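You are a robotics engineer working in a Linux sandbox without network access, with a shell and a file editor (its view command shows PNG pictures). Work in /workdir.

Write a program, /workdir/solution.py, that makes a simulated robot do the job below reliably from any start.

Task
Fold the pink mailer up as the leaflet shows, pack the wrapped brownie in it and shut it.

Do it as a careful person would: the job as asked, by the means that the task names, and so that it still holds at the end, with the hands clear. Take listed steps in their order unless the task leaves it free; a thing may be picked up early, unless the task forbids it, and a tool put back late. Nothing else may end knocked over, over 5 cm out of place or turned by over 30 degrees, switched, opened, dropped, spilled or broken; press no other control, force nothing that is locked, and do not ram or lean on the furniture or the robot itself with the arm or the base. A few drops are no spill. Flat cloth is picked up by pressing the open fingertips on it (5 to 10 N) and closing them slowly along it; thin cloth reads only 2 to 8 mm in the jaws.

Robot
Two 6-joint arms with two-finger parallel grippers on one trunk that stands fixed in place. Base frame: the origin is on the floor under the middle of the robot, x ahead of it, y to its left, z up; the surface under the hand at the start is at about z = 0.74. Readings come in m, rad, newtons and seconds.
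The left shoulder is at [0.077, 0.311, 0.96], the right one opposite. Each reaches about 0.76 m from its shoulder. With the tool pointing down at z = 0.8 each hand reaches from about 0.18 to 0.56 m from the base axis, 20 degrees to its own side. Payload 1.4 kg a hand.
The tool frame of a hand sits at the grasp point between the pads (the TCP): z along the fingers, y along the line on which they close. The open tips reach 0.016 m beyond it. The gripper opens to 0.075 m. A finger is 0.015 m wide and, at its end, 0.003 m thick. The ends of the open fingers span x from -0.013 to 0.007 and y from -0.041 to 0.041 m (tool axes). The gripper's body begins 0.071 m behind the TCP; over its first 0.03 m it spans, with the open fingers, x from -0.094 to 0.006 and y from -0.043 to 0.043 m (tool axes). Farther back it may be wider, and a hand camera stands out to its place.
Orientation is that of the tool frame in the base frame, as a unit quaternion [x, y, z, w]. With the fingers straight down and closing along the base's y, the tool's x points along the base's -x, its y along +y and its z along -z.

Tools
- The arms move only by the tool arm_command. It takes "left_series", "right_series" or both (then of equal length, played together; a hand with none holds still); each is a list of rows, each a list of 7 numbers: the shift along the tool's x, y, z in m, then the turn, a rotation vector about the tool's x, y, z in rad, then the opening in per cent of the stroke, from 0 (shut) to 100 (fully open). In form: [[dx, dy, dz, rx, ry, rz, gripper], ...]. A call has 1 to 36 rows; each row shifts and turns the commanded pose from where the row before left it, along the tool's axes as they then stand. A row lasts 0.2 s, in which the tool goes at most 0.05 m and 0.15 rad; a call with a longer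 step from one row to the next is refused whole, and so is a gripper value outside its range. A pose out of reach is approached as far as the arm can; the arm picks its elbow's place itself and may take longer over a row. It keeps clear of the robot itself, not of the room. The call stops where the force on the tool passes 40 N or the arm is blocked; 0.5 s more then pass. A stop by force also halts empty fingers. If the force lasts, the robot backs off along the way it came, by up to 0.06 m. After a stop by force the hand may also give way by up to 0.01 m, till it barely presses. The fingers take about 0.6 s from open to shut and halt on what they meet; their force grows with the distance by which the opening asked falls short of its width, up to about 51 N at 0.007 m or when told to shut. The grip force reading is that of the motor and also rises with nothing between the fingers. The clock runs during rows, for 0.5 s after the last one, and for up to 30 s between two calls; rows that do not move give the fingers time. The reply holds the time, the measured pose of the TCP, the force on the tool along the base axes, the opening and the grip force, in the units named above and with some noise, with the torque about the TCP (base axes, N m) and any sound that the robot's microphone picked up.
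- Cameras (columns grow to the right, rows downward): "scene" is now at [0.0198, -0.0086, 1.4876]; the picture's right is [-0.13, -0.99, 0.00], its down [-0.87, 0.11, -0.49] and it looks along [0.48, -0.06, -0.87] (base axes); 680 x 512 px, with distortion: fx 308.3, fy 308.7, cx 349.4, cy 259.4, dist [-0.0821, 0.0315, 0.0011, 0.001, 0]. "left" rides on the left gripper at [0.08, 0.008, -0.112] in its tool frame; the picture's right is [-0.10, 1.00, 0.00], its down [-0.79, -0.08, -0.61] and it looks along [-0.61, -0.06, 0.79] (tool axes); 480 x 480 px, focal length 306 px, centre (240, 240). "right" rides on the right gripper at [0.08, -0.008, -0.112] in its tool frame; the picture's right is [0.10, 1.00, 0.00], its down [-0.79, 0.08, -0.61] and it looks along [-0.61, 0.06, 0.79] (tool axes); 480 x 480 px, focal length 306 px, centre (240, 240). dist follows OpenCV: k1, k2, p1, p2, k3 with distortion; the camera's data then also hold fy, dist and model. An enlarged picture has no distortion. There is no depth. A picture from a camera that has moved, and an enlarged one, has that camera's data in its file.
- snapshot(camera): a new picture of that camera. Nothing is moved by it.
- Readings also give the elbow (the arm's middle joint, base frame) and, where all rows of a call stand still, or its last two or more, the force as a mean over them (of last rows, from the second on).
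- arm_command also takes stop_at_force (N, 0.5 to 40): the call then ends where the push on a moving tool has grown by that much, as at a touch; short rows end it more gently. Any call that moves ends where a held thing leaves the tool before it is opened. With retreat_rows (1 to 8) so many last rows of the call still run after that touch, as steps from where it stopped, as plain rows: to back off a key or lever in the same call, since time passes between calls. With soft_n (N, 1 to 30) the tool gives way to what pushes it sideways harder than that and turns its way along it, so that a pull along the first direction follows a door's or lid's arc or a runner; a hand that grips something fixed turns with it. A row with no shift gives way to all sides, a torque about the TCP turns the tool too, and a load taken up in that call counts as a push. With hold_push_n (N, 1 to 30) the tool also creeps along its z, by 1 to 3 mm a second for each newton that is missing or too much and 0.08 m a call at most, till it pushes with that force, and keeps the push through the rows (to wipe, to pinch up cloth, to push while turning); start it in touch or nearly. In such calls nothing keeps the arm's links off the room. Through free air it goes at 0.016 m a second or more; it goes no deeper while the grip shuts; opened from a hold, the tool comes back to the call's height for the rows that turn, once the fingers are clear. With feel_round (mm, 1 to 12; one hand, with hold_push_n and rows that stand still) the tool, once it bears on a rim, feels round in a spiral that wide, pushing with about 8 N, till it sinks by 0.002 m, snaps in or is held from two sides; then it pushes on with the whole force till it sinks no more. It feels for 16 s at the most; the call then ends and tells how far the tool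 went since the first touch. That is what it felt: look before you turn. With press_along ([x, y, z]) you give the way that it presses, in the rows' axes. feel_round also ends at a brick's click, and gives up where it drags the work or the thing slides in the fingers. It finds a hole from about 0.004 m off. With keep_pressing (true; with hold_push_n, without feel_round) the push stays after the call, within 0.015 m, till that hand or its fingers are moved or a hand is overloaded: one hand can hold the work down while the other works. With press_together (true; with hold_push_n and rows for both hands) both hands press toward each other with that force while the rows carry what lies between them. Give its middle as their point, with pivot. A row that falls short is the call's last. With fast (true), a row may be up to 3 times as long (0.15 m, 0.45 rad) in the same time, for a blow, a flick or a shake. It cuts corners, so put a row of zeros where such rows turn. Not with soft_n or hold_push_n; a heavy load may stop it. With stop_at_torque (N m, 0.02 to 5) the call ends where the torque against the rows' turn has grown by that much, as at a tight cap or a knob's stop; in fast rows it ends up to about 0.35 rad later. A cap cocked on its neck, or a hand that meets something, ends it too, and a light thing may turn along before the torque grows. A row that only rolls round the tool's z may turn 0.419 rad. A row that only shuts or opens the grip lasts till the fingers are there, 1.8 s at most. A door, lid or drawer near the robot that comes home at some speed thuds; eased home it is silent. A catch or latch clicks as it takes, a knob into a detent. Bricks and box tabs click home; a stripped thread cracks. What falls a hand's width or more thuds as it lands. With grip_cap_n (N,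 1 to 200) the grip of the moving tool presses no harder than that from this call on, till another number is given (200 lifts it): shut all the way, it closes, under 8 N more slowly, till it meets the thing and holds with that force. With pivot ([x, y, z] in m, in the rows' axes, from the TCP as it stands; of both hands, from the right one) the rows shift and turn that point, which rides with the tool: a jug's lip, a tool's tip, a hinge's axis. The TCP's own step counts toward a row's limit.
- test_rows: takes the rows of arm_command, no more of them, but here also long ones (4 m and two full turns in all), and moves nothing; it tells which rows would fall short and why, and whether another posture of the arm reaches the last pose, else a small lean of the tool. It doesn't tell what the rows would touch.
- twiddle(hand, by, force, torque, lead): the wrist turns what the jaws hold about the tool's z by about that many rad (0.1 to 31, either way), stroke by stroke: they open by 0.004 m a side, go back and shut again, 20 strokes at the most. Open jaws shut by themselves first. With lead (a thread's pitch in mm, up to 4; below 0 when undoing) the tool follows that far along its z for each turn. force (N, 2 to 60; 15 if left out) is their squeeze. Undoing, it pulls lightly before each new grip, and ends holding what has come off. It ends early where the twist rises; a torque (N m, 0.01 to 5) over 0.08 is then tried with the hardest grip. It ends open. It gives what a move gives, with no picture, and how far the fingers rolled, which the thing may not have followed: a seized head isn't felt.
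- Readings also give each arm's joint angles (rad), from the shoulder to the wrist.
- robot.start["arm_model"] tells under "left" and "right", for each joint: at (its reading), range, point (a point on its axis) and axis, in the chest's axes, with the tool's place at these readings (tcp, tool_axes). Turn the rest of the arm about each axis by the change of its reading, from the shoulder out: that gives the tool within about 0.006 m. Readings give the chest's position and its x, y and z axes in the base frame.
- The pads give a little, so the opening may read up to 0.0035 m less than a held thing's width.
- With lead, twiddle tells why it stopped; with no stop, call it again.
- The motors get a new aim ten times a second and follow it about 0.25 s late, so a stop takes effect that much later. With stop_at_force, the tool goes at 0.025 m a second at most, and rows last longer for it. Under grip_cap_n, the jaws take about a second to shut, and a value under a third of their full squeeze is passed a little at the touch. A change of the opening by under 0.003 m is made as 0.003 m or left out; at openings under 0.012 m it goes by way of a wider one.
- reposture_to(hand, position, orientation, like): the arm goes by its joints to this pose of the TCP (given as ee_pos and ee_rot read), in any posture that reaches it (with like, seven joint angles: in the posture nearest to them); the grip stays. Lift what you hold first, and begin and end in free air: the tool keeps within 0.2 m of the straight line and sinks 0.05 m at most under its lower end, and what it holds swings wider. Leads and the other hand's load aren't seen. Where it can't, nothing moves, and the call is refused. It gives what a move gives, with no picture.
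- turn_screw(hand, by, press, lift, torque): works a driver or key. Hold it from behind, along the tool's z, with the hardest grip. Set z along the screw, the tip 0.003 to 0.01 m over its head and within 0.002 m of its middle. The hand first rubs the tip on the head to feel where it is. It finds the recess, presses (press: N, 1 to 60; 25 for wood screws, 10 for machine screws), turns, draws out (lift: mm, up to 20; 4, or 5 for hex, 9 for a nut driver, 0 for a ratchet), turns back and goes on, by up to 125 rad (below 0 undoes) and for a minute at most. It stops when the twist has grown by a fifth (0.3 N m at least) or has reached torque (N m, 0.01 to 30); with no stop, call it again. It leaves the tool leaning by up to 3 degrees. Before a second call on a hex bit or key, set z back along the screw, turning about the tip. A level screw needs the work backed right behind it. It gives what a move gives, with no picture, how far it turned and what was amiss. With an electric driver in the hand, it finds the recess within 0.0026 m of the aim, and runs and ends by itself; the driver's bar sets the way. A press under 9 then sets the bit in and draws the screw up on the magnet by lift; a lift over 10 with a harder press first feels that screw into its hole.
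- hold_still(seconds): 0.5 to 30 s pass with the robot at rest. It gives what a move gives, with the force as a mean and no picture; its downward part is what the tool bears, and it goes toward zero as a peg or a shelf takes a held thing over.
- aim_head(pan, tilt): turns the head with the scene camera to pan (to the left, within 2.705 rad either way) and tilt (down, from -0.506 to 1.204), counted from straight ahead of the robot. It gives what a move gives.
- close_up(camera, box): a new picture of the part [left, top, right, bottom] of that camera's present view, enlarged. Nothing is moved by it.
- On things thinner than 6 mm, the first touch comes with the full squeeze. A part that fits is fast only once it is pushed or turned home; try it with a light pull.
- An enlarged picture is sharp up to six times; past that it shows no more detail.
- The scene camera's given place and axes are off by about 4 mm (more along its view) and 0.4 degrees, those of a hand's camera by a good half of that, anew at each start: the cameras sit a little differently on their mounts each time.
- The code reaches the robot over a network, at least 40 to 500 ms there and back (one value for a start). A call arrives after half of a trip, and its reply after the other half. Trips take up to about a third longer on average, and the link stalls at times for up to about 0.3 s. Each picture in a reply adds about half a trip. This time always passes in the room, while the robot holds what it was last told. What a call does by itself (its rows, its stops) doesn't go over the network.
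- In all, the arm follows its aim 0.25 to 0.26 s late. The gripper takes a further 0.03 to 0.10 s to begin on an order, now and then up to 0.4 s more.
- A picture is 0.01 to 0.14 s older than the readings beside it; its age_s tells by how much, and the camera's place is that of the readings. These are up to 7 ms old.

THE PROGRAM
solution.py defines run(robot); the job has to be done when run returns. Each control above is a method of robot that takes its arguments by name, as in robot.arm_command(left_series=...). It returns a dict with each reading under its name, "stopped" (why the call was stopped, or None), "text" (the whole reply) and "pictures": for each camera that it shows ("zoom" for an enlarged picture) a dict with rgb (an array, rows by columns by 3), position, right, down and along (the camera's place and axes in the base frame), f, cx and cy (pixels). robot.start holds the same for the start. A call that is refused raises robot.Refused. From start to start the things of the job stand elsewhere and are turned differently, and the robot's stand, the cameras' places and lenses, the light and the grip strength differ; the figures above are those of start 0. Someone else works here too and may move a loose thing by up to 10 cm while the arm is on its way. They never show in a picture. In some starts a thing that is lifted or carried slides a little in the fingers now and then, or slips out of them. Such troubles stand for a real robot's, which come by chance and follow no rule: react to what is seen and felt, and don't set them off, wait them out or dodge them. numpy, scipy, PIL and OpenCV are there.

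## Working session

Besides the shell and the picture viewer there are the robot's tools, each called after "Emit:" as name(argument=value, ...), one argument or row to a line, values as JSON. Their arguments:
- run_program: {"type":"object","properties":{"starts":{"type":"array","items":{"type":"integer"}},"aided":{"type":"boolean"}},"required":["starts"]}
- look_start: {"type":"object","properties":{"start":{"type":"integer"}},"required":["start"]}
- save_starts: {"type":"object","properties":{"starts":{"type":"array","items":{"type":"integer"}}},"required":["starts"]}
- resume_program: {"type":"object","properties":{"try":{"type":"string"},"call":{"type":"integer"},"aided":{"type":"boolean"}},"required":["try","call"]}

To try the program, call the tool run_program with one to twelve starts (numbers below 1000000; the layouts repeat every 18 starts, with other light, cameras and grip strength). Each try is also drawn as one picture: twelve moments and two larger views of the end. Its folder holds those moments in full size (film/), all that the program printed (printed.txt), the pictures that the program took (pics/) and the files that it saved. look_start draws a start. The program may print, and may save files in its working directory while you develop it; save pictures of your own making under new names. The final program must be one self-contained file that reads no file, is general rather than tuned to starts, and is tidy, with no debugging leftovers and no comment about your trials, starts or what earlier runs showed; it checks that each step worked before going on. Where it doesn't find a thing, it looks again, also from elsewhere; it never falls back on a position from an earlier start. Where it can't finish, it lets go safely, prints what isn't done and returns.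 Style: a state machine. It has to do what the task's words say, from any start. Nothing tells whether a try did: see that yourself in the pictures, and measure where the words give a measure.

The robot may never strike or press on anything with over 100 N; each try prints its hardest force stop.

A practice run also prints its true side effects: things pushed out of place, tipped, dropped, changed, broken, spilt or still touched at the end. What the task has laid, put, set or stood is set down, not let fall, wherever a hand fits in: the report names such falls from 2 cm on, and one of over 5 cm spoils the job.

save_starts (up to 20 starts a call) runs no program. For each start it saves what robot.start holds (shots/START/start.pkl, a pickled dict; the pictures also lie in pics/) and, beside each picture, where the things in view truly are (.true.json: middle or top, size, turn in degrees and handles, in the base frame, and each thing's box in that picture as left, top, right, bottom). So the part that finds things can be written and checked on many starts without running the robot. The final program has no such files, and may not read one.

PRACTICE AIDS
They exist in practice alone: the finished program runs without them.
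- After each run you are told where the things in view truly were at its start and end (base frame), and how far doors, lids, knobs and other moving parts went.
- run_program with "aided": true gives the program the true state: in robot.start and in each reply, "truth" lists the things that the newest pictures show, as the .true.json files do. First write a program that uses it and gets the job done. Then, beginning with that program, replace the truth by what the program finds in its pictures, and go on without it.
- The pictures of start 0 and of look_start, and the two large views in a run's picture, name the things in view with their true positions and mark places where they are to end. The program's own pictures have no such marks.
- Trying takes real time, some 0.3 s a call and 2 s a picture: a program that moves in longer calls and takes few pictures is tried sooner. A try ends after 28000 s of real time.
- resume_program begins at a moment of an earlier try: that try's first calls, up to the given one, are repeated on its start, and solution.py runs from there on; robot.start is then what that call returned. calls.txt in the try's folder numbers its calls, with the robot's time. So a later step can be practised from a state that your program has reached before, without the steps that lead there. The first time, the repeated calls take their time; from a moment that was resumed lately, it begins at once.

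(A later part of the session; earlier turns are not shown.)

View /workdir/view/a.png

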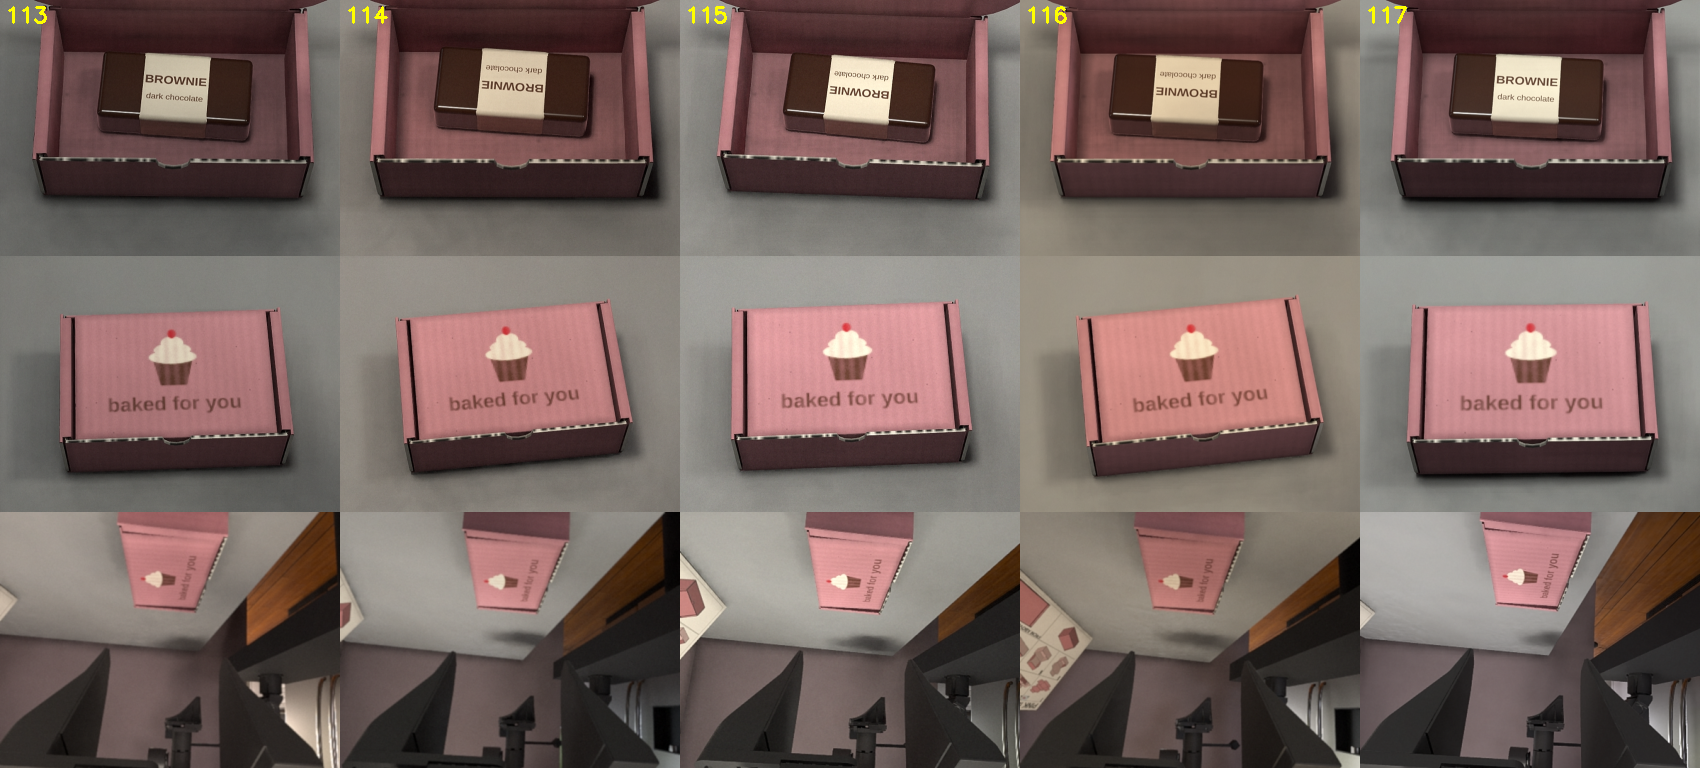

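Emit:
run_program(
  starts=[118,119,120,123,125,130],
)

```text
start 118: the program ran to its end; ended at 1757 s after 697 calls; force stops 1, the hardest at 40 N; side effects: none; picture: runs/116_start118/film.png
truly, at the start (base frame, m): pink mailer middle [0.364, 0.242, 0.741], turned -61.0 degrees; wrapped brownie middle [0.493, -0.058, 0.754], turned 177.0 degrees; pink mailer inside top [0.367, 0.243, 0.743], turned -61.0 degrees; pink mailer left front ear middle [0.237, 0.296, 0.741], turned to -0.0 degrees (shut 90.0, open 0.0); pink mailer left outer wall middle [0.306, 0.344, 0.741], turned to -0.0 degrees (shut 90.0, open 0.0); pink mailer left wall top middle [0.29, 0.372, 0.741], turned to 0.0 degrees (shut 90.0, open 0.0); pink mailer front wall middle [0.29, 0.2, 0.741], turned to 0.0 degrees (shut 90.0, open 0.0); pink mailer left inner wall middle [0.275, 0.4, 0.741], turned to 0.0 degrees (shut 90.0, open 0.0); pink mailer left back ear middle [0.383, 0.378, 0.741], turned to 0.0 degrees (shut 90.0, open 0.0); pink mailer back wall middle [0.439, 0.284, 0.741], turned to -0.0 degrees (shut 90.0, open 0.0); pink mailer right front ear middle [0.345, 0.105, 0.741], turned to -0.0 degrees (shut 90.0, open 0.0); pink mailer right outer wall middle [0.422, 0.139, 0.741], turned to -0.0 degrees (shut 90.0, open 0.0); pink mailer left lid wing middle [0.464, 0.411, 0.741], turned to 0.0 degrees (shut 90.0, open 0.0); pink mailer right back ear middle [0.491, 0.187, 0.741], turned to 0.0 degrees (shut 90.0, open 0.0); pink mailer lid middle [0.512, 0.325, 0.741], turned to -0.0 degrees (shut 90.0, open 0.0); pink mailer right wall top middle [0.438, 0.111, 0.741], turned to 0.0 degrees (shut 90.0, open 0.0)
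truly, at the end (base frame, m): pink mailer middle [0.441, -0.018, 0.741], turned -61.0 degrees; wrapped brownie middle [0.449, -0.011, 0.757], turned 112.0 degrees; pink mailer inside top [0.444, -0.016, 0.743], turned -61.0 degrees; pink mailer left lid wing middle [0.443, 0.065, 0.857], turned to 103.1 degrees (shut 90.0, open 0.0); pink mailer right front ear middle [0.454, -0.108, 0.769], turned to 89.5 degrees (shut 90.0, open 0.0); pink mailer left wall top middle [0.399, 0.056, 0.8], turned to 83.2 degrees (shut 90.0, open 0.0); pink mailer right wall top middle [0.482, -0.093, 0.8], turned to 84.4 degrees (shut 90.0, open 0.0); pink mailer left outer wall middle [0.398, 0.059, 0.771], turned to 89.5 degrees (shut 90.0, open 0.0); pink mailer front wall middle [0.391, -0.046, 0.77], turned to 89.3 degrees (shut 90.0, open 0.0); pink mailer left back ear middle [0.427, 0.071, 0.769], turned to 89.5 degrees (shut 90.0, open 0.0); pink mailer right outer wall middle [0.484, -0.096, 0.771], turned to 89.5 degrees (shut 90.0, open 0.0); pink mailer left inner wall middle [0.401, 0.053, 0.772], turned to 96.0 degrees (shut 90.0, open 0.0); pink mailer right inner wall middle [0.481, -0.09, 0.772], turned to 94.9 degrees (shut 90.0, open 0.0); pink mailer left front ear middle [0.372, 0.04, 0.769], turned to 89.5 degrees (shut 90.0, open 0.0); pink mailer right lid wing middle [0.513, -0.061, 0.857], turned to 103.5 degrees (shut 90.0, open 0.0); pink mailer right back ear middle [0.51, -0.077, 0.769], turned to 89.5 degrees (shut 90.0, open 0.0)
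truly, parts that move: pink mailer left front ear turns from 90 (shut) to 0 (open) degrees: -0 at the start, -0 to 172 on the way, 89.5 at the end; pink mailer left outer wall turns from 90 (shut) to 0 (open) degrees: -0 at the start, -0.2 to 90.5 on the way, 89.5 at the end; pink mailer left wall top turns from 90 (shut) to 0 (open) degrees: 0 at the start, 0 to 99.3 on the way, 83.2 at the end; pink mailer front wall turns from 90 (shut) to 0 (open) degrees: 0 at the start, 0 to 89.8 on the way, 89.3 at the end; pink mailer left inner wall turns from 90 (shut) to 0 (open) degrees: 0 at the start, 0 to 107.4 on the way, 96 at the end; pink mailer left back ear turns from 90 (shut) to 0 (open) degrees: 0 at the start, -46.4 to 165.9 on the way, 89.5 at the end; pink mailer back wall turns from 90 (shut) to 0 (open) degrees: -0 at the start, -0 to 154 on the way, 89.3 at the end; pink mailer right front ear turns from 90 (shut) to 0 (open) degrees: -0 at the start, -0 to 172 on the way, 89.5 at the end
pack: the fingers missed the brownie
pack: the fingers missed the brownie
pack: the fingers missed the brownie
check_shut: the lid is not shut
shut_lid: the lid and its tuck are not between the fingers
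fold_wings: the right wing is not between the fingers
fold_wings: the right wing is not between the fingers
fold_wings: the right wing is not between the fingers
fold_wings: the right wing is not between the fingers
fold_wings: the right wing is not between the fingers
Not done: shut the mailer.

start 119: the program ran to its end; ended at 1039 s after 434 calls; force stops 1, the hardest at 40 N; side effects: none; picture: runs/116_start119/film.png
truly, at the start (base frame, m): pink mailer middle [0.365, 0.229, 0.741], turned -114.0 degrees; wrapped brownie middle [0.378, -0.164, 0.754], turned 58.0 degrees; pink mailer inside top [0.369, 0.227, 0.743], turned -114.0 degrees; pink mailer right inner wall middle [0.292, 0.062, 0.741], turned to 0.0 degrees (shut 90.0, open 0.0); pink mailer front wall middle [0.287, 0.263, 0.741], turned to 0.0 degrees (shut 90.0, open 0.0); pink mailer right wall top middle [0.304, 0.092, 0.741], turned to 0.0 degrees (shut 90.0, open 0.0); pink mailer left front ear middle [0.332, 0.363, 0.741], turned to -0.0 degrees (shut 90.0, open 0.0); pink mailer right outer wall middle [0.318, 0.121, 0.741], turned to -0.0 degrees (shut 90.0, open 0.0); pink mailer right front ear middle [0.244, 0.162, 0.741], turned to -0.0 degrees (shut 90.0, open 0.0); pink mailer right back ear middle [0.398, 0.094, 0.741], turned to 0.0 degrees (shut 90.0, open 0.0); pink mailer left outer wall middle [0.412, 0.336, 0.741], turned to -0.0 degrees (shut 90.0, open 0.0); pink mailer left wall top middle [0.425, 0.366, 0.741], turned to 0.0 degrees (shut 90.0, open 0.0); pink mailer back wall middle [0.443, 0.194, 0.741], turned to -0.0 degrees (shut 90.0, open 0.0); pink mailer left inner wall middle [0.438, 0.395, 0.741], turned to 0.0 degrees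 (shut 90.0, open 0.0); pink mailer left back ear middle [0.486, 0.295, 0.741], turned to 0.0 degrees (shut 90.0, open 0.0); pink mailer right lid wing middle [0.481, 0.07, 0.741], turned to 0.0 degrees (shut 90.0, open 0.0)
truly, at the end (base frame, m): pink mailer middle [0.401, -0.001, 0.741], turned -85.0 degrees; wrapped brownie middle [0.413, 0.0, 0.757], turned 91.0 degrees; pink mailer inside top [0.405, -0.001, 0.743], turned -85.0 degrees; pink mailer right wall top middle [0.409, -0.086, 0.8], turned to 86.1 degrees (shut 90.0, open 0.0); pink mailer right front ear middle [0.377, -0.089, 0.77], turned to 89.5 degrees (shut 90.0, open 0.0); pink mailer left wall top middle [0.394, 0.083, 0.8], turned to 87.7 degrees (shut 90.0, open 0.0); pink mailer left front ear middle [0.362, 0.08, 0.77], turned to 89.5 degrees (shut 90.0, open 0.0); pink mailer right outer wall middle [0.409, -0.09, 0.771], turned to 89.5 degrees (shut 90.0, open 0.0); pink mailer left outer wall middle [0.393, 0.087, 0.771], turned to 89.5 degrees (shut 90.0, open 0.0); pink mailer right inner wall middle [0.409, -0.083, 0.771], turned to 93.1 degrees (shut 90.0, open 0.0); pink mailer left inner wall middle [0.394, 0.08, 0.771], turned to 91.6 degrees (shut 90.0, open 0.0); pink mailer right lid wing middle [0.408, -0.073, 0.776], turned to 103.2 degrees (shut 90.0, open 0.0); pink mailer left lid wing middle [0.395, 0.07, 0.776], turned to 103.3 degrees (shut 90.0, open 0.0); pink mailer left back ear middle [0.425, 0.086, 0.769], turned to 89.5 degrees (shut 90.0, open 0.0); pink mailer front wall middle [0.345, -0.007, 0.77], turned to 89.2 degrees (shut 90.0, open 0.0); pink mailer tuck flap middle [0.348, -0.006, 0.769], turned to 88.2 degrees (shut 90.0, open 0.0)
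truly, parts that move: pink mailer right inner wall turns from 90 (shut) to 0 (open) degrees: 0 at the start, -0.1 to 108.5 on the way, 93.1 at the end; pink mailer front wall turns from 90 (shut) to 0 (open) degrees: 0 at the start, 0 to 89.6 on the way, 89.2 at the end; pink mailer right wall top turns from 90 (shut) to 0 (open) degrees: 0 at the start, 0 to 99 on the way, 86.1 at the end; pink mailer left front ear turns from 90 (shut) to 0 (open) degrees: -0 at the start, -6.5 to 172 on the way, 89.5 at the end; pink mailer right outer wall turns from 90 (shut) to 0 (open) degrees: -0 at the start, -0.1 to 90.5 on the way, 89.5 at the end; pink mailer right front ear turns from 90 (shut) to 0 (open) degrees: -0 at the start, -0 to 172 on the way, 89.5 at the end; pink mailer right back ear turns from 90 (shut) to 0 (open) degrees: 0 at the start, -51.6 to 163 on the way, 89.5 at the end; pink mailer left outer wall turns from 90 (shut) to 0 (open) degrees: -0 at the start, -0.2 to 90.4 on the way, 89.5 at the end
raise_front: the arms were stopped in row 6 (left hand): the force on the tool passed its limit at 40 N (the readings are from after the stop); the commanded pose is now the measured one
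The brownie is packed and the mailer is shut.

start 120: the program ran to its end; ended at 1088 s after 438 calls; force stops 0; side effects: none; picture: runs/116_start120/film.png
truly, at the start (base frame, m): pink mailer middle [0.334, 0.189, 0.741], turned -89.0 degrees; wrapped brownie middle [0.285, -0.19, 0.754], turned 100.0 degrees; pink mailer inside top [0.338, 0.189, 0.743], turned -89.0 degrees; pink mailer right inner wall middle [0.338, 0.008, 0.741], turned to 0.0 degrees (shut 90.0, open 0.0); pink mailer right wall top middle [0.337, 0.039, 0.741], turned to 0.0 degrees (shut 90.0, open 0.0); pink mailer right front ear middle [0.252, 0.078, 0.741], turned to -0.0 degrees (shut 90.0, open 0.0); pink mailer right outer wall middle [0.336, 0.072, 0.741], turned to -0.0 degrees (shut 90.0, open 0.0); pink mailer right back ear middle [0.42, 0.081, 0.741], turned to 0.0 degrees (shut 90.0, open 0.0); pink mailer left outer wall middle [0.332, 0.307, 0.741], turned to -0.0 degrees (shut 90.0, open 0.0); pink mailer left front ear middle [0.248, 0.298, 0.741], turned to -0.0 degrees (shut 90.0, open 0.0); pink mailer front wall middle [0.249, 0.188, 0.741], turned to 0.0 degrees (shut 90.0, open 0.0); pink mailer left wall top middle [0.332, 0.339, 0.741], turned to 0.0 degrees (shut 90.0, open 0.0); pink mailer left back ear middle [0.416, 0.301, 0.741], turned to 0.0 degrees (shut 90.0, open 0.0); pink mailer left inner wall middle [0.331, 0.371, 0.741], turned to 0.0 degrees (shut 90.0, open 0.0); pink mailer back wall middle [0.42, 0.191, 0.741], turned to -0.0 degrees (shut 90.0, open 0.0); pink mailer right lid wing middle [0.506, 0.094, 0.741], turned to 0.0 degrees (shut 90.0, open 0.0)
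truly, at the end (base frame, m): pink mailer middle [0.41, -0.013, 0.741], turned -86.0 degrees; pink mailer inside top [0.414, -0.012, 0.743], turned -86.0 degrees; pink mailer right wall top middle [0.416, -0.098, 0.8], turned to 84.7 degrees (shut 90.0, open 0.0); pink mailer right front ear middle [0.384, -0.1, 0.769], turned to 89.5 degrees (shut 90.0, open 0.0); pink mailer right outer wall middle [0.416, -0.101, 0.771], turned to 89.5 degrees (shut 90.0, open 0.0); pink mailer left wall top middle [0.405, 0.072, 0.8], turned to 85.4 degrees (shut 90.0, open 0.0); pink mailer right inner wall middle [0.416, -0.094, 0.772], turned to 94.6 degrees (shut 90.0, open 0.0); pink mailer left front ear middle [0.373, 0.07, 0.769], turned to 89.5 degrees (shut 90.0, open 0.0); pink mailer right lid wing middle [0.416, -0.085, 0.776], turned to 103.2 degrees (shut 90.0, open 0.0); pink mailer left outer wall middle [0.405, 0.076, 0.771], turned to 89.5 degrees (shut 90.0, open 0.0); pink mailer right back ear middle [0.447, -0.096, 0.769], turned to 89.5 degrees (shut 90.0, open 0.0); pink mailer left inner wall middle [0.405, 0.068, 0.772], turned to 93.9 degrees (shut 90.0, open 0.0); pink mailer left lid wing middle [0.406, 0.059, 0.776], turned to 103.2 degrees (shut 90.0, open 0.0); pink mailer left back ear middle [0.436, 0.074, 0.769], turned to 89.5 degrees (shut 90.0, open 0.0); pink mailer front wall middle [0.354, -0.016, 0.77], turned to 89.4 degrees (shut 90.0, open 0.0); pink mailer tuck flap middle [0.357, -0.016, 0.769], turned to 88.0 degrees (shut 90.0, open 0.0)
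truly, parts that move: pink mailer right inner wall turns from 90 (shut) to 0 (open) degrees: 0 at the start, 0 to 108.9 on the way, 94.6 at the end; pink mailer right wall top turns from 90 (shut) to 0 (open) degrees: 0 at the start, 0 to 99.3 on the way, 84.7 at the end; pink mailer right front ear turns from 90 (shut) to 0 (open) degrees: -0 at the start, -0 to 172 on the way, 89.5 at the end; pink mailer right outer wall turns from 90 (shut) to 0 (open) degrees: -0 at the start, -0.1 to 90.5 on the way, 89.5 at the end; pink mailer right back ear turns from 90 (shut) to 0 (open) degrees: 0 at the start, -47.8 to 164.8 on the way, 89.5 at the end; pink mailer left outer wall turns from 90 (shut) to 0 (open) degrees: -0 at the start, -0.1 to 90.5 on the way, 89.5 at the end; pink mailer left front ear turns from 90 (shut) to 0 (open) degrees: -0 at the start, -0 to 172 on the way, 89.5 at the end; pink mailer front wall turns from 90 (shut) to 0 (open) degrees: 0 at the start, 0 to 89.9 on the way, 89.4 at the end
pack: the brownie slipped
The brownie is packed and the mailer is shut.

start 123: the program ran to its end; ended at 2735 s after 964 calls; force stops 0; side effects: none; picture: runs/116_start123/film.png
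truly, at the start (base frame, m): pink mailer middle [0.415, 0.213, 0.741], turned -74.0 degrees; wrapped brownie middle [0.461, -0.103, 0.754], turned -77.0 degrees; pink mailer inside top [0.419, 0.214, 0.743], turned -74.0 degrees; pink mailer left front ear middle [0.303, 0.295, 0.741], turned to -0.0 degrees (shut 90.0, open 0.0); pink mailer front wall middle [0.333, 0.189, 0.741], turned to 0.0 degrees (shut 90.0, open 0.0); pink mailer left outer wall middle [0.382, 0.326, 0.741], turned to -0.0 degrees (shut 90.0, open 0.0); pink mailer left wall top middle [0.372, 0.357, 0.741], turned to 0.0 degrees (shut 90.0, open 0.0); pink mailer left inner wall middle [0.363, 0.387, 0.741], turned to 0.0 degrees (shut 90.0, open 0.0); pink mailer left back ear middle [0.464, 0.342, 0.741], turned to 0.0 degrees (shut 90.0, open 0.0); pink mailer right front ear middle [0.365, 0.084, 0.741], turned to -0.0 degrees (shut 90.0, open 0.0); pink mailer back wall middle [0.497, 0.237, 0.741], turned to -0.0 degrees (shut 90.0, open 0.0); pink mailer right outer wall middle [0.448, 0.1, 0.741], turned to -0.0 degrees (shut 90.0, open 0.0); pink mailer right wall top middle [0.457, 0.069, 0.741], turned to 0.0 degrees (shut 90.0, open 0.0); pink mailer left lid wing middle [0.55, 0.355, 0.741], turned to 0.0 degrees (shut 90.0, open 0.0); pink mailer right back ear middle [0.526, 0.131, 0.741], turned to 0.0 degrees (shut 90.0, open 0.0); pink mailer lid middle [0.577, 0.261, 0.741], turned to -0.0 degrees (shut 90.0, open 0.0)
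truly, at the end (base frame, m): pink mailer middle [0.395, -0.002, 0.741], turned -87.0 degrees; pink mailer inside top [0.399, -0.002, 0.743], turned -87.0 degrees; pink mailer right wall top middle [0.399, -0.087, 0.8], turned to 85.4 degrees (shut 90.0, open 0.0); pink mailer left wall top middle [0.391, 0.083, 0.8], turned to 87.2 degrees (shut 90.0, open 0.0); pink mailer right front ear middle [0.368, -0.088, 0.769], turned to 89.5 degrees (shut 90.0, open 0.0); pink mailer left front ear middle [0.359, 0.082, 0.769], turned to 89.5 degrees (shut 90.0, open 0.0); pink mailer right outer wall middle [0.4, -0.09, 0.771], turned to 89.5 degrees (shut 90.0, open 0.0); pink mailer left outer wall middle [0.391, 0.087, 0.771], turned to 89.5 degrees (shut 90.0, open 0.0); pink mailer right inner wall middle [0.399, -0.083, 0.772], turned to 93.9 degrees (shut 90.0, open 0.0); pink mailer left inner wall middle [0.391, 0.079, 0.771], turned to 92.1 degrees (shut 90.0, open 0.0); pink mailer right lid wing middle [0.399, -0.074, 0.776], turned to 103.2 degrees (shut 90.0, open 0.0); pink mailer left lid wing middle [0.393, 0.07, 0.776], turned to 103.2 degrees (shut 90.0, open 0.0); pink mailer left back ear middle [0.422, 0.085, 0.769], turned to 89.5 degrees (shut 90.0, open 0.0); pink mailer right back ear middle [0.431, -0.085, 0.769], turned to 89.5 degrees (shut 90.0, open 0.0); pink mailer front wall middle [0.339, -0.005, 0.77], turned to 89.5 degrees (shut 90.0, open 0.0); pink mailer tuck flap middle [0.342, -0.004, 0.769], turned to 88.0 degrees (shut 90.0, open 0.0)
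truly, parts that move: pink mailer left front ear turns from 90 (shut) to 0 (open) degrees: -0 at the start, -0.2 to 171.9 on the way, 89.5 at the end; pink mailer front wall turns from 90 (shut) to 0 (open) degrees: 0 at the start, 0 to 90.9 on the way, 89.5 at the end; pink mailer left outer wall turns from 90 (shut) to 0 (open) degrees: -0 at the start, -0.1 to 90.5 on the way, 89.5 at the end; pink mailer left wall top turns from 90 (shut) to 0 (open) degrees: 0 at the start, 0 to 99.4 on the way, 87.2 at the end; pink mailer left inner wall turns from 90 (shut) to 0 (open) degrees: 0 at the start, 0 to 108.3 on the way, 92.1 at the end; pink mailer left back ear turns from 90 (shut) to 0 (open) degrees: 0 at the start, -43.6 to 164.7 on the way, 89.5 at the end; pink mailer right front ear turns from 90 (shut) to 0 (open) degrees: -0 at the start, -0 to 172 on the way, 89.5 at the end; pink mailer back wall turns from 90 (shut) to 0 (open) degrees: -0 at the start, -0.1 to 153.1 on the way, 90.9 at the end
clear_brownie: the brownie slipped
shut_lid: the lid and its tuck are not between the fingers
fold_wings: the left wing is not between the fingers
check_shut: the lid is not shut
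check_shut: the lid is not shut
check_shut: the lid is not shut
check_shut: the lid is not shut
reopen_lid: the lid does not stay open
The brownie is packed and the mailer is shut.

start 125: the program ran to its end; ended at 1055 s after 387 calls; force stops 0; side effects: none; picture: runs/116_start125/film.png
truly, at the start (base frame, m): pink mailer middle [0.375, 0.113, 0.741], turned -86.0 degrees; wrapped brownie middle [0.528, -0.116, 0.754], turned 172.0 degrees; pink mailer inside top [0.379, 0.113, 0.743], turned -86.0 degrees; pink mailer front wall middle [0.29, 0.108, 0.741], turned to 0.0 degrees (shut 90.0, open 0.0); pink mailer left front ear middle [0.284, 0.218, 0.741], turned to -0.0 degrees (shut 90.0, open 0.0); pink mailer left outer wall middle [0.367, 0.231, 0.741], turned to -0.0 degrees (shut 90.0, open 0.0); pink mailer left wall top middle [0.366, 0.263, 0.741], turned to 0.0 degrees (shut 90.0, open 0.0); pink mailer right front ear middle [0.297, -0.002, 0.741], turned to -0.0 degrees (shut 90.0, open 0.0); pink mailer left inner wall middle [0.364, 0.295, 0.741], turned to 0.0 degrees (shut 90.0, open 0.0); pink mailer back wall middle [0.46, 0.119, 0.741], turned to -0.0 degrees (shut 90.0, open 0.0); pink mailer left back ear middle [0.452, 0.228, 0.741], turned to 0.0 degrees (shut 90.0, open 0.0); pink mailer right outer wall middle [0.382, -0.004, 0.741], turned to -0.0 degrees (shut 90.0, open 0.0); pink mailer right wall top middle [0.384, -0.036, 0.741], turned to 0.0 degrees (shut 90.0, open 0.0); pink mailer right back ear middle [0.465, 0.009, 0.741], turned to 0.0 degrees (shut 90.0, open 0.0); pink mailer right inner wall middle [0.386, -0.068, 0.741], turned to 0.0 degrees (shut 90.0, open 0.0); pink mailer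 lid middle [0.544, 0.124, 0.741], turned to -0.0 degrees (shut 90.0, open 0.0)
truly, at the end (base frame, m): pink mailer middle [0.401, -0.013, 0.741], turned -86.0 degrees; wrapped brownie middle [0.413, -0.009, 0.757], turned 90.0 degrees; pink mailer inside top [0.405, -0.013, 0.743], turned -86.0 degrees; pink mailer right wall top middle [0.407, -0.098, 0.8], turned to 83.2 degrees (shut 90.0, open 0.0); pink mailer right front ear middle [0.375, -0.1, 0.769], turned to 89.5 degrees (shut 90.0, open 0.0); pink mailer right outer wall middle [0.407, -0.101, 0.771], turned to 89.6 degrees (shut 90.0, open 0.0); pink mailer right inner wall middle [0.406, -0.094, 0.772], turned to 96.1 degrees (shut 90.0, open 0.0); pink mailer left wall top middle [0.395, 0.072, 0.8], turned to 84.6 degrees (shut 90.0, open 0.0); pink mailer right lid wing middle [0.406, -0.085, 0.776], turned to 103.2 degrees (shut 90.0, open 0.0); pink mailer left front ear middle [0.363, 0.07, 0.769], turned to 89.5 degrees (shut 90.0, open 0.0); pink mailer left outer wall middle [0.395, 0.075, 0.771], turned to 89.5 degrees (shut 90.0, open 0.0); pink mailer right back ear middle [0.438, -0.096, 0.769], turned to 89.5 degrees (shut 90.0, open 0.0); pink mailer left inner wall middle [0.395, 0.068, 0.772], turned to 94.7 degrees (shut 90.0, open 0.0); pink mailer left lid wing middle [0.396, 0.059, 0.776], turned to 103.2 degrees (shut 90.0, open 0.0); pink mailer left back ear middle [0.426, 0.074, 0.769], turned to 89.5 degrees (shut 90.0, open 0.0); pink mailer front wall middle [0.344, -0.017, 0.77], turned to 89.3 degrees (shut 90.0, open 0.0)
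truly, parts that move: pink mailer front wall turns from 90 (shut) to 0 (open) degrees: 0 at the start, 0 to 89.6 on the way, 89.3 at the end; pink mailer left front ear turns from 90 (shut) to 0 (open) degrees: -0 at the start, -0 to 172 on the way, 89.5 at the end; pink mailer left outer wall turns from 90 (shut) to 0 (open) degrees: -0 at the start, -0.1 to 90.5 on the way, 89.5 at the end; pink mailer left wall top turns from 90 (shut) to 0 (open) degrees: 0 at the start, 0 to 99.3 on the way, 84.6 at the end; pink mailer right front ear turns from 90 (shut) to 0 (open) degrees: -0 at the start, -0 to 172 on the way, 89.5 at the end; pink mailer left inner wall turns from 90 (shut) to 0 (open) degrees: 0 at the start, 0 to 108 on the way, 94.7 at the end; pink mailer back wall turns from 90 (shut) to 0 (open) degrees: -0 at the start, -0.1 to 153.2 on the way, 90.9 at the end; pink mailer left back ear turns from 90 (shut) to 0 (open) degrees: 0 at the start, -43.9 to 165.2 on the way, 89.5 at the end
The brownie is packed and the mailer is shut.

start 130: the program ran to its end; ended at 937 s after 384 calls; force stops 0; side effects: none; picture: runs/116_start130/film.png
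truly, at the start (base frame, m): pink mailer middle [0.286, 0.053, 0.741], turned -108.0 degrees; wrapped brownie middle [0.37, -0.178, 0.754], turned 26.0 degrees; pink mailer inside top [0.29, 0.052, 0.743], turned -108.0 degrees; pink mailer left outer wall middle [0.322, 0.165, 0.741], turned to -0.0 degrees (shut 90.0, open 0.0); pink mailer left back ear middle [0.4, 0.132, 0.741], turned to 0.0 degrees (shut 90.0, open 0.0); pink mailer back wall middle [0.367, 0.027, 0.741], turned to -0.0 degrees (shut 90.0, open 0.0); pink mailer left wall top middle [0.332, 0.196, 0.741], turned to 0.0 degrees (shut 90.0, open 0.0); pink mailer left front ear middle [0.24, 0.184, 0.741], turned to -0.0 degrees (shut 90.0, open 0.0); pink mailer front wall middle [0.205, 0.08, 0.741], turned to 0.0 degrees (shut 90.0, open 0.0); pink mailer left inner wall middle [0.342, 0.226, 0.741], turned to 0.0 degrees (shut 90.0, open 0.0); pink mailer right inner wall middle [0.229, -0.119, 0.741], turned to 0.0 degrees (shut 90.0, open 0.0); pink mailer right wall top middle [0.239, -0.089, 0.741], turned to 0.0 degrees (shut 90.0, open 0.0); pink mailer right back ear middle [0.332, -0.077, 0.741], turned to 0.0 degrees (shut 90.0, open 0.0); pink mailer left lid wing middle [0.478, 0.094, 0.741], turned to 0.0 degrees (shut 90.0, open 0.0); pink mailer right outer wall middle [0.249, -0.058, 0.741], turned to -0.0 degrees (shut 90.0, open 0.0); pink mailer lid middle [0.447, 0.001, 0.741], turned to -0.0 degrees (shut 90.0, open 0.0)
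truly, at the end (base frame, m): pink mailer middle [0.39, 0.001, 0.741], turned -91.0 degrees; pink mailer inside top [0.394, 0.001, 0.743], turned -91.0 degrees; pink mailer right wall top middle [0.388, -0.084, 0.8], turned to 86.0 degrees (shut 90.0, open 0.0); pink mailer left wall top middle [0.391, 0.086, 0.8], turned to 84.5 degrees (shut 90.0, open 0.0); pink mailer right front ear middle [0.356, -0.084, 0.769], turned to 89.5 degrees (shut 90.0, open 0.0); pink mailer left front ear middle [0.359, 0.087, 0.769], turned to 89.5 degrees (shut 90.0, open 0.0); pink mailer right outer wall middle [0.388, -0.088, 0.771], turned to 89.5 degrees (shut 90.0, open 0.0); pink mailer left outer wall middle [0.391, 0.09, 0.771], turned to 89.5 degrees (shut 90.0, open 0.0); pink mailer right inner wall middle [0.388, -0.08, 0.771], turned to 93.2 degrees (shut 90.0, open 0.0); pink mailer left inner wall middle [0.391, 0.082, 0.772], turned to 94.8 degrees (shut 90.0, open 0.0); pink mailer right lid wing middle [0.389, -0.071, 0.776], turned to 103.2 degrees (shut 90.0, open 0.0); pink mailer left lid wing middle [0.391, 0.073, 0.776], turned to 103.2 degrees (shut 90.0, open 0.0); pink mailer left back ear middle [0.422, 0.086, 0.769], turned to 89.5 degrees (shut 90.0, open 0.0); pink mailer front wall middle [0.333, 0.002, 0.77], turned to 89.3 degrees (shut 90.0, open 0.0); pink mailer tuck flap middle [0.336, 0.002, 0.769], turned to 88.0 degrees (shut 90.0, open 0.0); pink mailer lid middle [0.39, 0.001, 0.797], turned to 91.5 degrees (shut 90.0, open 0.0)
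truly, parts that move: pink mailer left outer wall turns from 90 (shut) to 0 (open) degrees: -0 at the start, -0.4 to 90.5 on the way, 89.5 at the end; pink mailer left back ear turns from 90 (shut) to 0 (open) degrees: 0 at the start, -44 to 170.4 on the way, 89.5 at the end; pink mailer back wall turns from 90 (shut) to 0 (open) degrees: -0 at the start, -0.1 to 153.2 on the way, 90.9 at the end; pink mailer left wall top turns from 90 (shut) to 0 (open) degrees: 0 at the start, 0 to 99.3 on the way, 84.5 at the end; pink mailer left front ear turns from 90 (shut) to 0 (open) degrees: -0 at the start, -0 to 172 on the way, 89.5 at the end; pink mailer front wall turns from 90 (shut) to 0 (open) degrees: 0 at the start, 0 to 91 on the way, 89.3 at the end; pink mailer left inner wall turns from 90 (shut) to 0 (open) degrees: 0 at the start, 0 to 108.5 on the way, 94.8 at the end; pink mailer right inner wall turns from 90 (shut) to 0 (open) degrees: 0 at the start, 0 to 108.3 on the way, 93.2 at the end
The brownie is packed and the mailer is shut.
```

```bash
cd /workdir
r=runs/116_start118; wc -l $r/calls.txt; head -5 $r/calls.txt | cut -c1-200; grep -n -v "arm_command" $r/calls.txt | sed -n '60,400p' | cut -c1-60 | tr '\n' ';' | cut -c1-200; ls $r/pics/*.png | sed 's/.*\///; s/.png//' | tr '\n' ' '; cat dev/hook.py
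```

```text
697 runs/116_start118/calls.txt
1 1.5 s arm_command
2 2.7 s aim_head
3 2.8 s snapshot
4 4.3 s close_up
5 5.1 s close_up
207:207 510.5 s close_up;213:213 532.8 s close_up;222:222 554.2 s close_up;225:225 560.9 s close_up;231:231 575.3 s close_up;254:254 629.1 s close_up;259:259 643.2 s close_up;261:261 649.4 s reposture
000_left 000_right 000_scene 003_scene 004_zoom 005_zoom 006_zoom 007_scene 008_zoom 009_scene 010_scene 011_zoom 014_right 016_right 019_right 022_right 025_zoom 026_scene 027_zoom 033_right 051_zoom 052_zoom 059_zoom 066_zoom 068_zoom 071_left 073_left 076_left 078_left 081_left 083_left 086_left 088_left 091_left 095_right 097_right 100_right 102_right 105_right 107_right 110_right 112_right 115_right 117_zoom 122_zoom 132_zoom 138_zoom 148_zoom 152_zoom 163_zoom 169_zoom 174_zoom 184_zoom 197_zoom 198_zoom 204_zoom 213_zoom 216_zoom 222_zoom 229_zoom 239_zoom 245_zoom 252_zoom 262_zoom 265_zoom 271_zoom 296_zoom 301_zoom 309_zoom 330_zoom 332_zoom 337_zoom 340_scene 341_zoom 345_right 357_zoom 358_zoom 359_zoom 361_zoom 362_scene 363_zoom 364_zoom 365_zoom 366_zoom 367_zoom 373_zoom 380_scene 381_zoom 385_right 394_zoom 395_zoom 396_zoom 397_zoom 398_zoom 404_zoom 410_scene 411_zoom 416_right 425_zoom 426_zoom 427_zoom 428_zoom 429_zoom 432_scene 433_zoom 438_right 442_zoom 452_zoom 453_zoom 460_zoom 475_zoom 477_zoom 485_zoom 492_zoom 496_zoom 521_zoom 522_zoom 523_zoom 525_right 530_zoom 531_zoom 532_zoom 535_right 545_zoom 554_zoom 571_zoom 576_zoom 595_zoom 596_scene 597_zoom 598_zoom 605_zoom 618_zoom 619_zoom 620_zoom 622_right 631_zoom 646_zoom 647_zoom 648_zoom 651_right 659_zoom 674_zoom 675_zoom 676_zoom 679_right 687_zoom 702_zoom 703_zoom 704_zoom 707_right 715_zoom 730_zoom 731_zoom 732_zoom 734_right 743_zoom 

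# ---- dev hooks
import pickle,glob,os,time,sys,traceback
np.set_printoptions(precision=1,suppress=True,linewidth=220)
SHORT={'pink mailer':'box','wrapped brownie':'brownie'}
KNOWN={'t','chest position','chest axes','head pan, tilt'}
ab=lambda n:''.join(w[0] for w in n.split()).upper() if ' ' in n else n
LOGF=open('log.txt','a')
def log(*a):print(*a,file=LOGF,flush=True)
class Spy:
    def __init__(s,robot): s.r=robot;s.start=robot.start;s.Refused=robot.Refused;s.n=0;s.truth={};s.said={};s.t=robot.start.get('t',0);s.eat(robot.start)
    def eat(s,r):
        for t in r.get('truth',[]):
            n=t['name'];n=SHORT.get(n,n.replace('pink mailer ','').replace(' wall','').replace('lid wing','wing').replace(' flap',''));s.truth[n]=dict(t,n=s.n)
        s.t=r.get('t',s.t);s.last=r
    def __getattr__(s,k):
        f=getattr(s.r,k)
        def g(**kw):
            s.n+=1;r=f(**kw);s.eat(r)
            snd=[l[:230] for l in r['text'].split('\n') if l.split(':')[0] not in KNOWN and not l.startswith(('stops so far','left_','right_','right joints','left joints'))] if k=='arm_command' else []
            if snd:log('   >>',s.n,snd)
            return r
        return g
    def ang(s):
        o=''
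        for k in('box','brownie'):
            b=s.truth.get(k)
            if b:
                v=np.r_[np.array(b['centre'])*1000,b['yaw'],b['tilt']]
                if np.abs(v-s.said.get(k,0)).max()>1.5:s.said[k]=v;o+='%s(%.0f,%.0f,%.0f,%.0f,%.0f) '%(k,*v)
        return o+' '.join('%s=%.0f%s'%(ab(n),s.truth[n]['now'],'' if s.truth[n]['n']==s.n else '?') for n in NAMES if n in s.truth and 'now' in s.truth[n] and abs(s.truth[n]['now']-s.said.get(n,0))>=2 and not s.said.update({n:s.truth[n]['now']}))
JOB=[None]
def where():
    return '/'.join('%s:%d'%(f.name,f.lineno) for f in traceback.extract_stack()[:-2] if f.name not in('run','advance','go','glide','place','move','<module>','g','w','<lambda>') and 'solution' in f.filename)[-44:]
def _wrap(cls,name,after):
    f=getattr(cls,name)
    def w(s,*a,**k):
        try:r=f(s,*a,**k)
        except Trouble:after(s,None,*a,**k);raise
        after(s,r,*a,**k);return r
    setattr(cls,name,w)
def _hands(H,arms):
    J=JOB[0];B=inv(J.mailer.frame);f=lambda v:'(%.0f,%.0f,%.0f)'%tuple(v*1000)
    log(H.robot.n,where(),*['%s%s m%s g%.0f%s'%(a.name[0].upper(),f(apply(B,a.tip[:3,3])),f(B[:3,:3]@(a.tip[:3,3]-a.goal[:3,3])),a.gap,':%.0f'%H.reply[a.name+'_finger_force'] if a.gap>1.2 and H.reply[a.name+'_finger_force']>2 else '')+(' F%.1f/%.0f'%(np.linalg.norm(a.push),np.linalg.norm(H.reply[a.name+'_force'])) if a.push.any() else '')+(' short%s way%s'%(np.round((a.planned-a.q)*a.way*1000).astype(int),a.way.astype(int)) if JOINTLOG and hasattr(a,'planned') else '') for a in arms],H.robot.ang())
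_wrap(Hands,'move',lambda H,r,paths:_hands(H,paths))
_wrap(Hands,'grip',lambda H,r,arm,*a:_hands(H,[arm]))
def _fit(E,m,guess,unknown):
    if m is None:return
    T=E.robot.truth;b=T.get('box');p=E.zoom
    e='' if not b else 'err%s '%((m.x-[*b['centre'][:2],b['yaw']*DEG])*[1000,1000,1/DEG])
    log(E.robot.n,'SEE',where()[-30:],m.x*[1000,1000,1/DEG],e+'met%.2f wr%.2f'%(m.met,m.wrong),' '.join('%s%.0f'%(ab(n),m[n])+('/%.0f'%T[n]['now'] if n in T else '') for n in NAMES[1:] if n in unknown or n in T and T[n]['n']==E.robot.n and abs(T[n]['now']-m[n])>6))
    im=p.rgb[...,::-1].copy()
    for o in outlines(m.frame,m.angles):cv2.polylines(im,[np.int32(p.project(o)*16)],True,(0,255,0),1,cv2.LINE_AA,4)
    cv2.putText(im,'%d %s'%(E.robot.n,JOB[0].state.__name__),(5,25),0,.8,(0,255,255),2);cv2.imwrite('s%04d.jpg'%E.robot.n,im)
_wrap(Eyes,'fit_mailer',_fit)
def _br(E,r,*a):
    b=E.robot.truth.get('brownie');log(E.robot.n,'BROWNIE',r,r and E.brownie*[1000,1000,1/DEG],b and (b['centre'],b['yaw'],b['tilt']))
_wrap(Eyes,'brownie_near',_br)
_wrap(Bench,'calibrate',lambda J,r,arms,views:log('CAL',r,[(a.known,(inv(a.tip_from_camera)@inv(a.mount)@pose(TIP))[:3,3]*-1000,a.terms[:3]*1000,a.terms[6:12]*1000) for a in arms]))
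def plain(o):return {k:v for k,v in o.__dict__.items() if k not in('robot','chain','hands','eyes','left','right','both','state','reply','zoom')}
def pack_(o):
    if isinstance(o,(Picture,Mailer,Table,Plan,Chain)):return ('@',type(o).__name__,{k:pack_(v) for k,v in o.__dict__.items() if not(isinstance(o,Picture) and k in('rgb','red','blue','rosy','brown','level','free')) and k!='source'})
    return {k:pack_(v) for k,v in o.items()} if isinstance(o,dict) else o
def unpack_(o):
    if isinstance(o,tuple) and len(o)==3 and isinstance(o[0],str) and o[0]=='@':x=object.__new__(globals()[o[1]]);x.__dict__.update(unpack_(o[2]));return x
    return {k:unpack_(v) for k,v in o.items()} if isinstance(o,dict) else o
def save(J):
    spy=J.robot;r=J.hands.reply
    d=dict(n=spy.n,t=spy.t,truth=spy.truth,state=J.state.__name__,job=plain(J),eyes=plain(J.eyes),hands=plain(J.hands),arms=[dict(plain(a),chain=a.chain) for a in J.hands.both],q=r['right_joint angles']+r['left_joint angles'])
    d['arms']=[pack_(a) for a in d['arms']]
    pickle.dump(pack_(d),open('/workdir/state/%s_%d_%.1f_%d.pkl'%(d['state'],spy.n,spy.t,time.time()*1e6%1e12),'wb'))
def restore(robot):
    st=robot.start;best=None
    for f in sorted(glob.glob('/workdir/state/*.pkl'),key=os.path.getmtime):
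        if abs(float(f.split('_')[-2])-st['t'])>40:continue
        d=pickle.load(open(f,'rb'));e=np.abs(np.array(d['q'])-(st['right_joint angles']+st['left_joint angles'])).max()+.002*abs(d['t']-st['t'])+100*np.abs(np.array(d['arms'][0]['chain'][2]['at'])-START_AT(st,d)).max()
        if best is None or e<=best[0]:best=(e,f,d)
    e,f,d=best;log('restored',f,'%.4f'%e);spy=Spy(robot);spy.n=d['n'];spy.truth={**d['truth']};spy.eat(st)
    def new(cls,x):o=object.__new__(cls);o.__dict__.update(unpack_(x));o.robot=spy;return o
    J=new(Job,d['job']);J.eyes=new(Eyes,d['eyes']);H=J.hands=new(Hands,d['hands']);H.both=H.left,H.right=J.left,J.right=tuple(new(Arm,a) for a in d['arms'])
    J.__dict__.setdefault('failed',None);J.__dict__.setdefault('creased',False);J.eyes.__dict__.setdefault('pan',0)
    if J.eyes.table and not hasattr(J.eyes.table,'pink'):J.eyes.table.view=J.eyes.view;J.eyes.table.pink=np.zeros(J.eyes.view.card.shape,np.uint8)
    H.take(dict(st,text=''));J.state=getattr(J,FORCE or d['state']);return J
START_AT=lambda st,d:np.array(d['arms'][0]['chain'][2]['at'])
JOINTLOG=0;FORCE=None;STOP=None;MAXSET=2
def run(robot):
    J=JOB[0]=restore(robot) if robot.start['t']>1 else Job(Spy(robot));s0=J.setbacks;path=[]
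    try:
        while J.state and J.state.__name__!=STOP:
            if path:save(J)
            path.append('%s@%d'%(J.state.__name__[:9],J.robot.n));log('==',J.state.__name__,'call',J.robot.n,'t',J.robot.t);k=J.setbacks;J.advance()
            if J.setbacks>k:log('!! SETBACK',J.robot.n)
            if J.setbacks-s0>=MAXSET:save(J);path.append('%s@%d'%(J.state.__name__[:9],J.robot.n));break
        else:
            if J.state:save(J)
    except BaseException:log(traceback.format_exc());print(traceback.format_exc()[-600:])
    print(*path,J.robot.n)
_hp=Bench.hand_picture
def hp(J,arm):
    p=_hp(J,arm)
    if 'measure_lid' in where():pickle.dump((p.__dict__,J.mailer.x,J.mailer.angles,J.robot.truth),open('side%d.pkl'%J.robot.n,'wb'))
    return p
Bench.hand_picture=hp
_wrap(Bench,'measure_lid',lambda J,r:log(J.robot.n,'LID',J.mailer['lid'],J.mailer['tuck']))
_mb=match_brownie
def match_brownie(picture,middle,half,*a):
    r=_mb(picture,middle,half,*a)
    if half==0.12:log('HOVER',r[0],(r[1]-middle)*[1000,1000,1/DEG])
    return r
```

View /workdir/runs/116_start118/film.png

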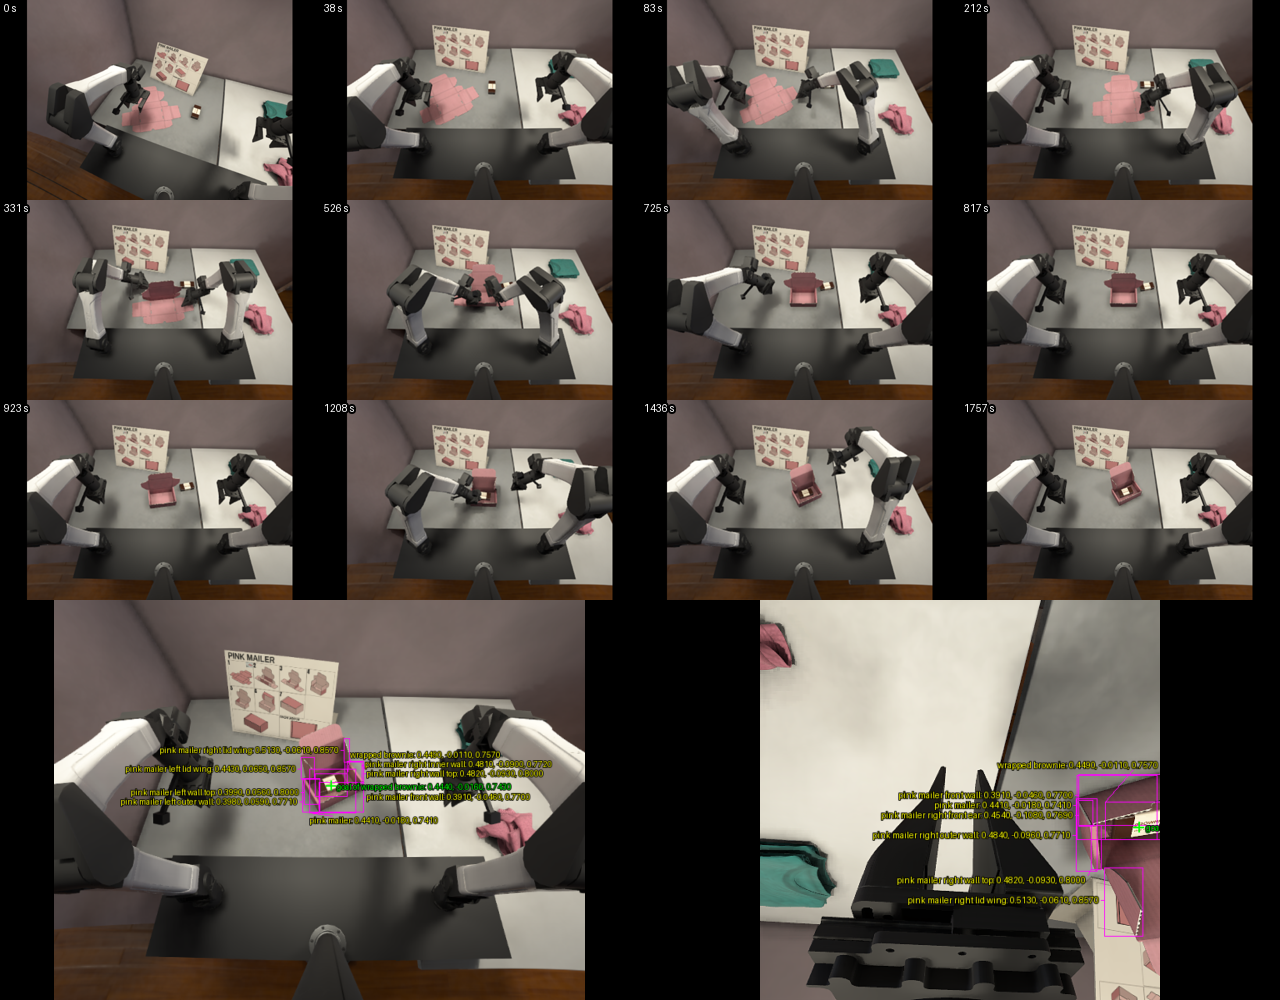

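```bash
cd /workdir && cat > dev/sheet.py <<'E'
import sys,glob,cv2,numpy as np
r=sys.argv[1];W=int(sys.argv[2]);n=int(sys.argv[3]);ims=[]
for k in sys.argv[4:]:
    rr=r
    if ':' in k:rr,k=k.split(':');rr='runs/'+rr
    f=glob.glob(rr+'/pics/%s_*.png'%k.zfill(3))[0];im=cv2.imread(f)
    if im.shape[0]==im.shape[1]:im=im[:360]
    im=cv2.resize(im,(W,W*3//4),interpolation=cv2.INTER_AREA);cv2.putText(im,k,(5,20),0,.6,(0,255,255),2);ims.append(im)
ims+=[ims[0]*0]*(-len(ims)%n)
cv2.imwrite('view/a.png',np.vstack([np.hstack(ims[i:i+n]) for i in range(0,len(ims),n)]))
E
python3 dev/sheet.py runs/116_start118 380 5 453 460 475 477 485 492 496 521 525 535 545 554 571 576 595 598 605 618 622 631; ls runs/116_start123/pics/*.png | sed 's/.*\///; s/.png//' | sort -n | tr '\n' ' ' | sed 's/_zoom/z/g; s/_right/R/g; s/_scene/S/g; s/_left/L/g'
```

```text
000L 000R 000S 003S 004z 005z 006z 007S 008z 009S 010S 011z 014R 016R 019R 022R 025z 026S 027z 033R 048z 049z 050z 052S 053z 059R 074z 075z 082z 088z 090z 093L 095L 098L 100L 103L 105L 108L 110L 113L 117R 119R 121R 124R 126R 129R 131R 133R 136R 138z 143z 153z 163z 169z 178z 182z 193z 198z 204z 209z 219z 232z 233S 234z 235z 240z 250z 252z 259z 265z 275z 281z 288z 298z 301z 307z 333z 338z 346z 366z 368z 373z 375S 376z 382R 386z 387S 388z 398z 399z 405z 421z 422S 423z 424z 426z 435z 456z 457z 465z 482z 483z 484z 485S 486z 487z 488z 489z 492R 500z 525z 526z 527z 528z 531R 539z 557z 559z 564z 573z 577z 597z 598z 599z 602R 607z 608z 610z 612R 623z 624z 630z 631z 640z 657z 659z 665z 673z 680z 694z 695z 696z 699R 704z 705z 706z 708R 718z 719z 725z 726z 735z 752z 754z 759z 768z 775z 789z 790z 791z 793R 798z 799z 800z 803R 813z 814z 820z 821z 829z 847z 849z 850S 851z 856z 864z 871z 886z 887z 888z 890R 895z 896z 897z 900R 910z 911z 917z 923z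 935z 936z 937z 939R 949z 950z 957z 958z 966z 987z 989z 995z 1003z 1010z 1024z 1025z 1026z 1029R 
```

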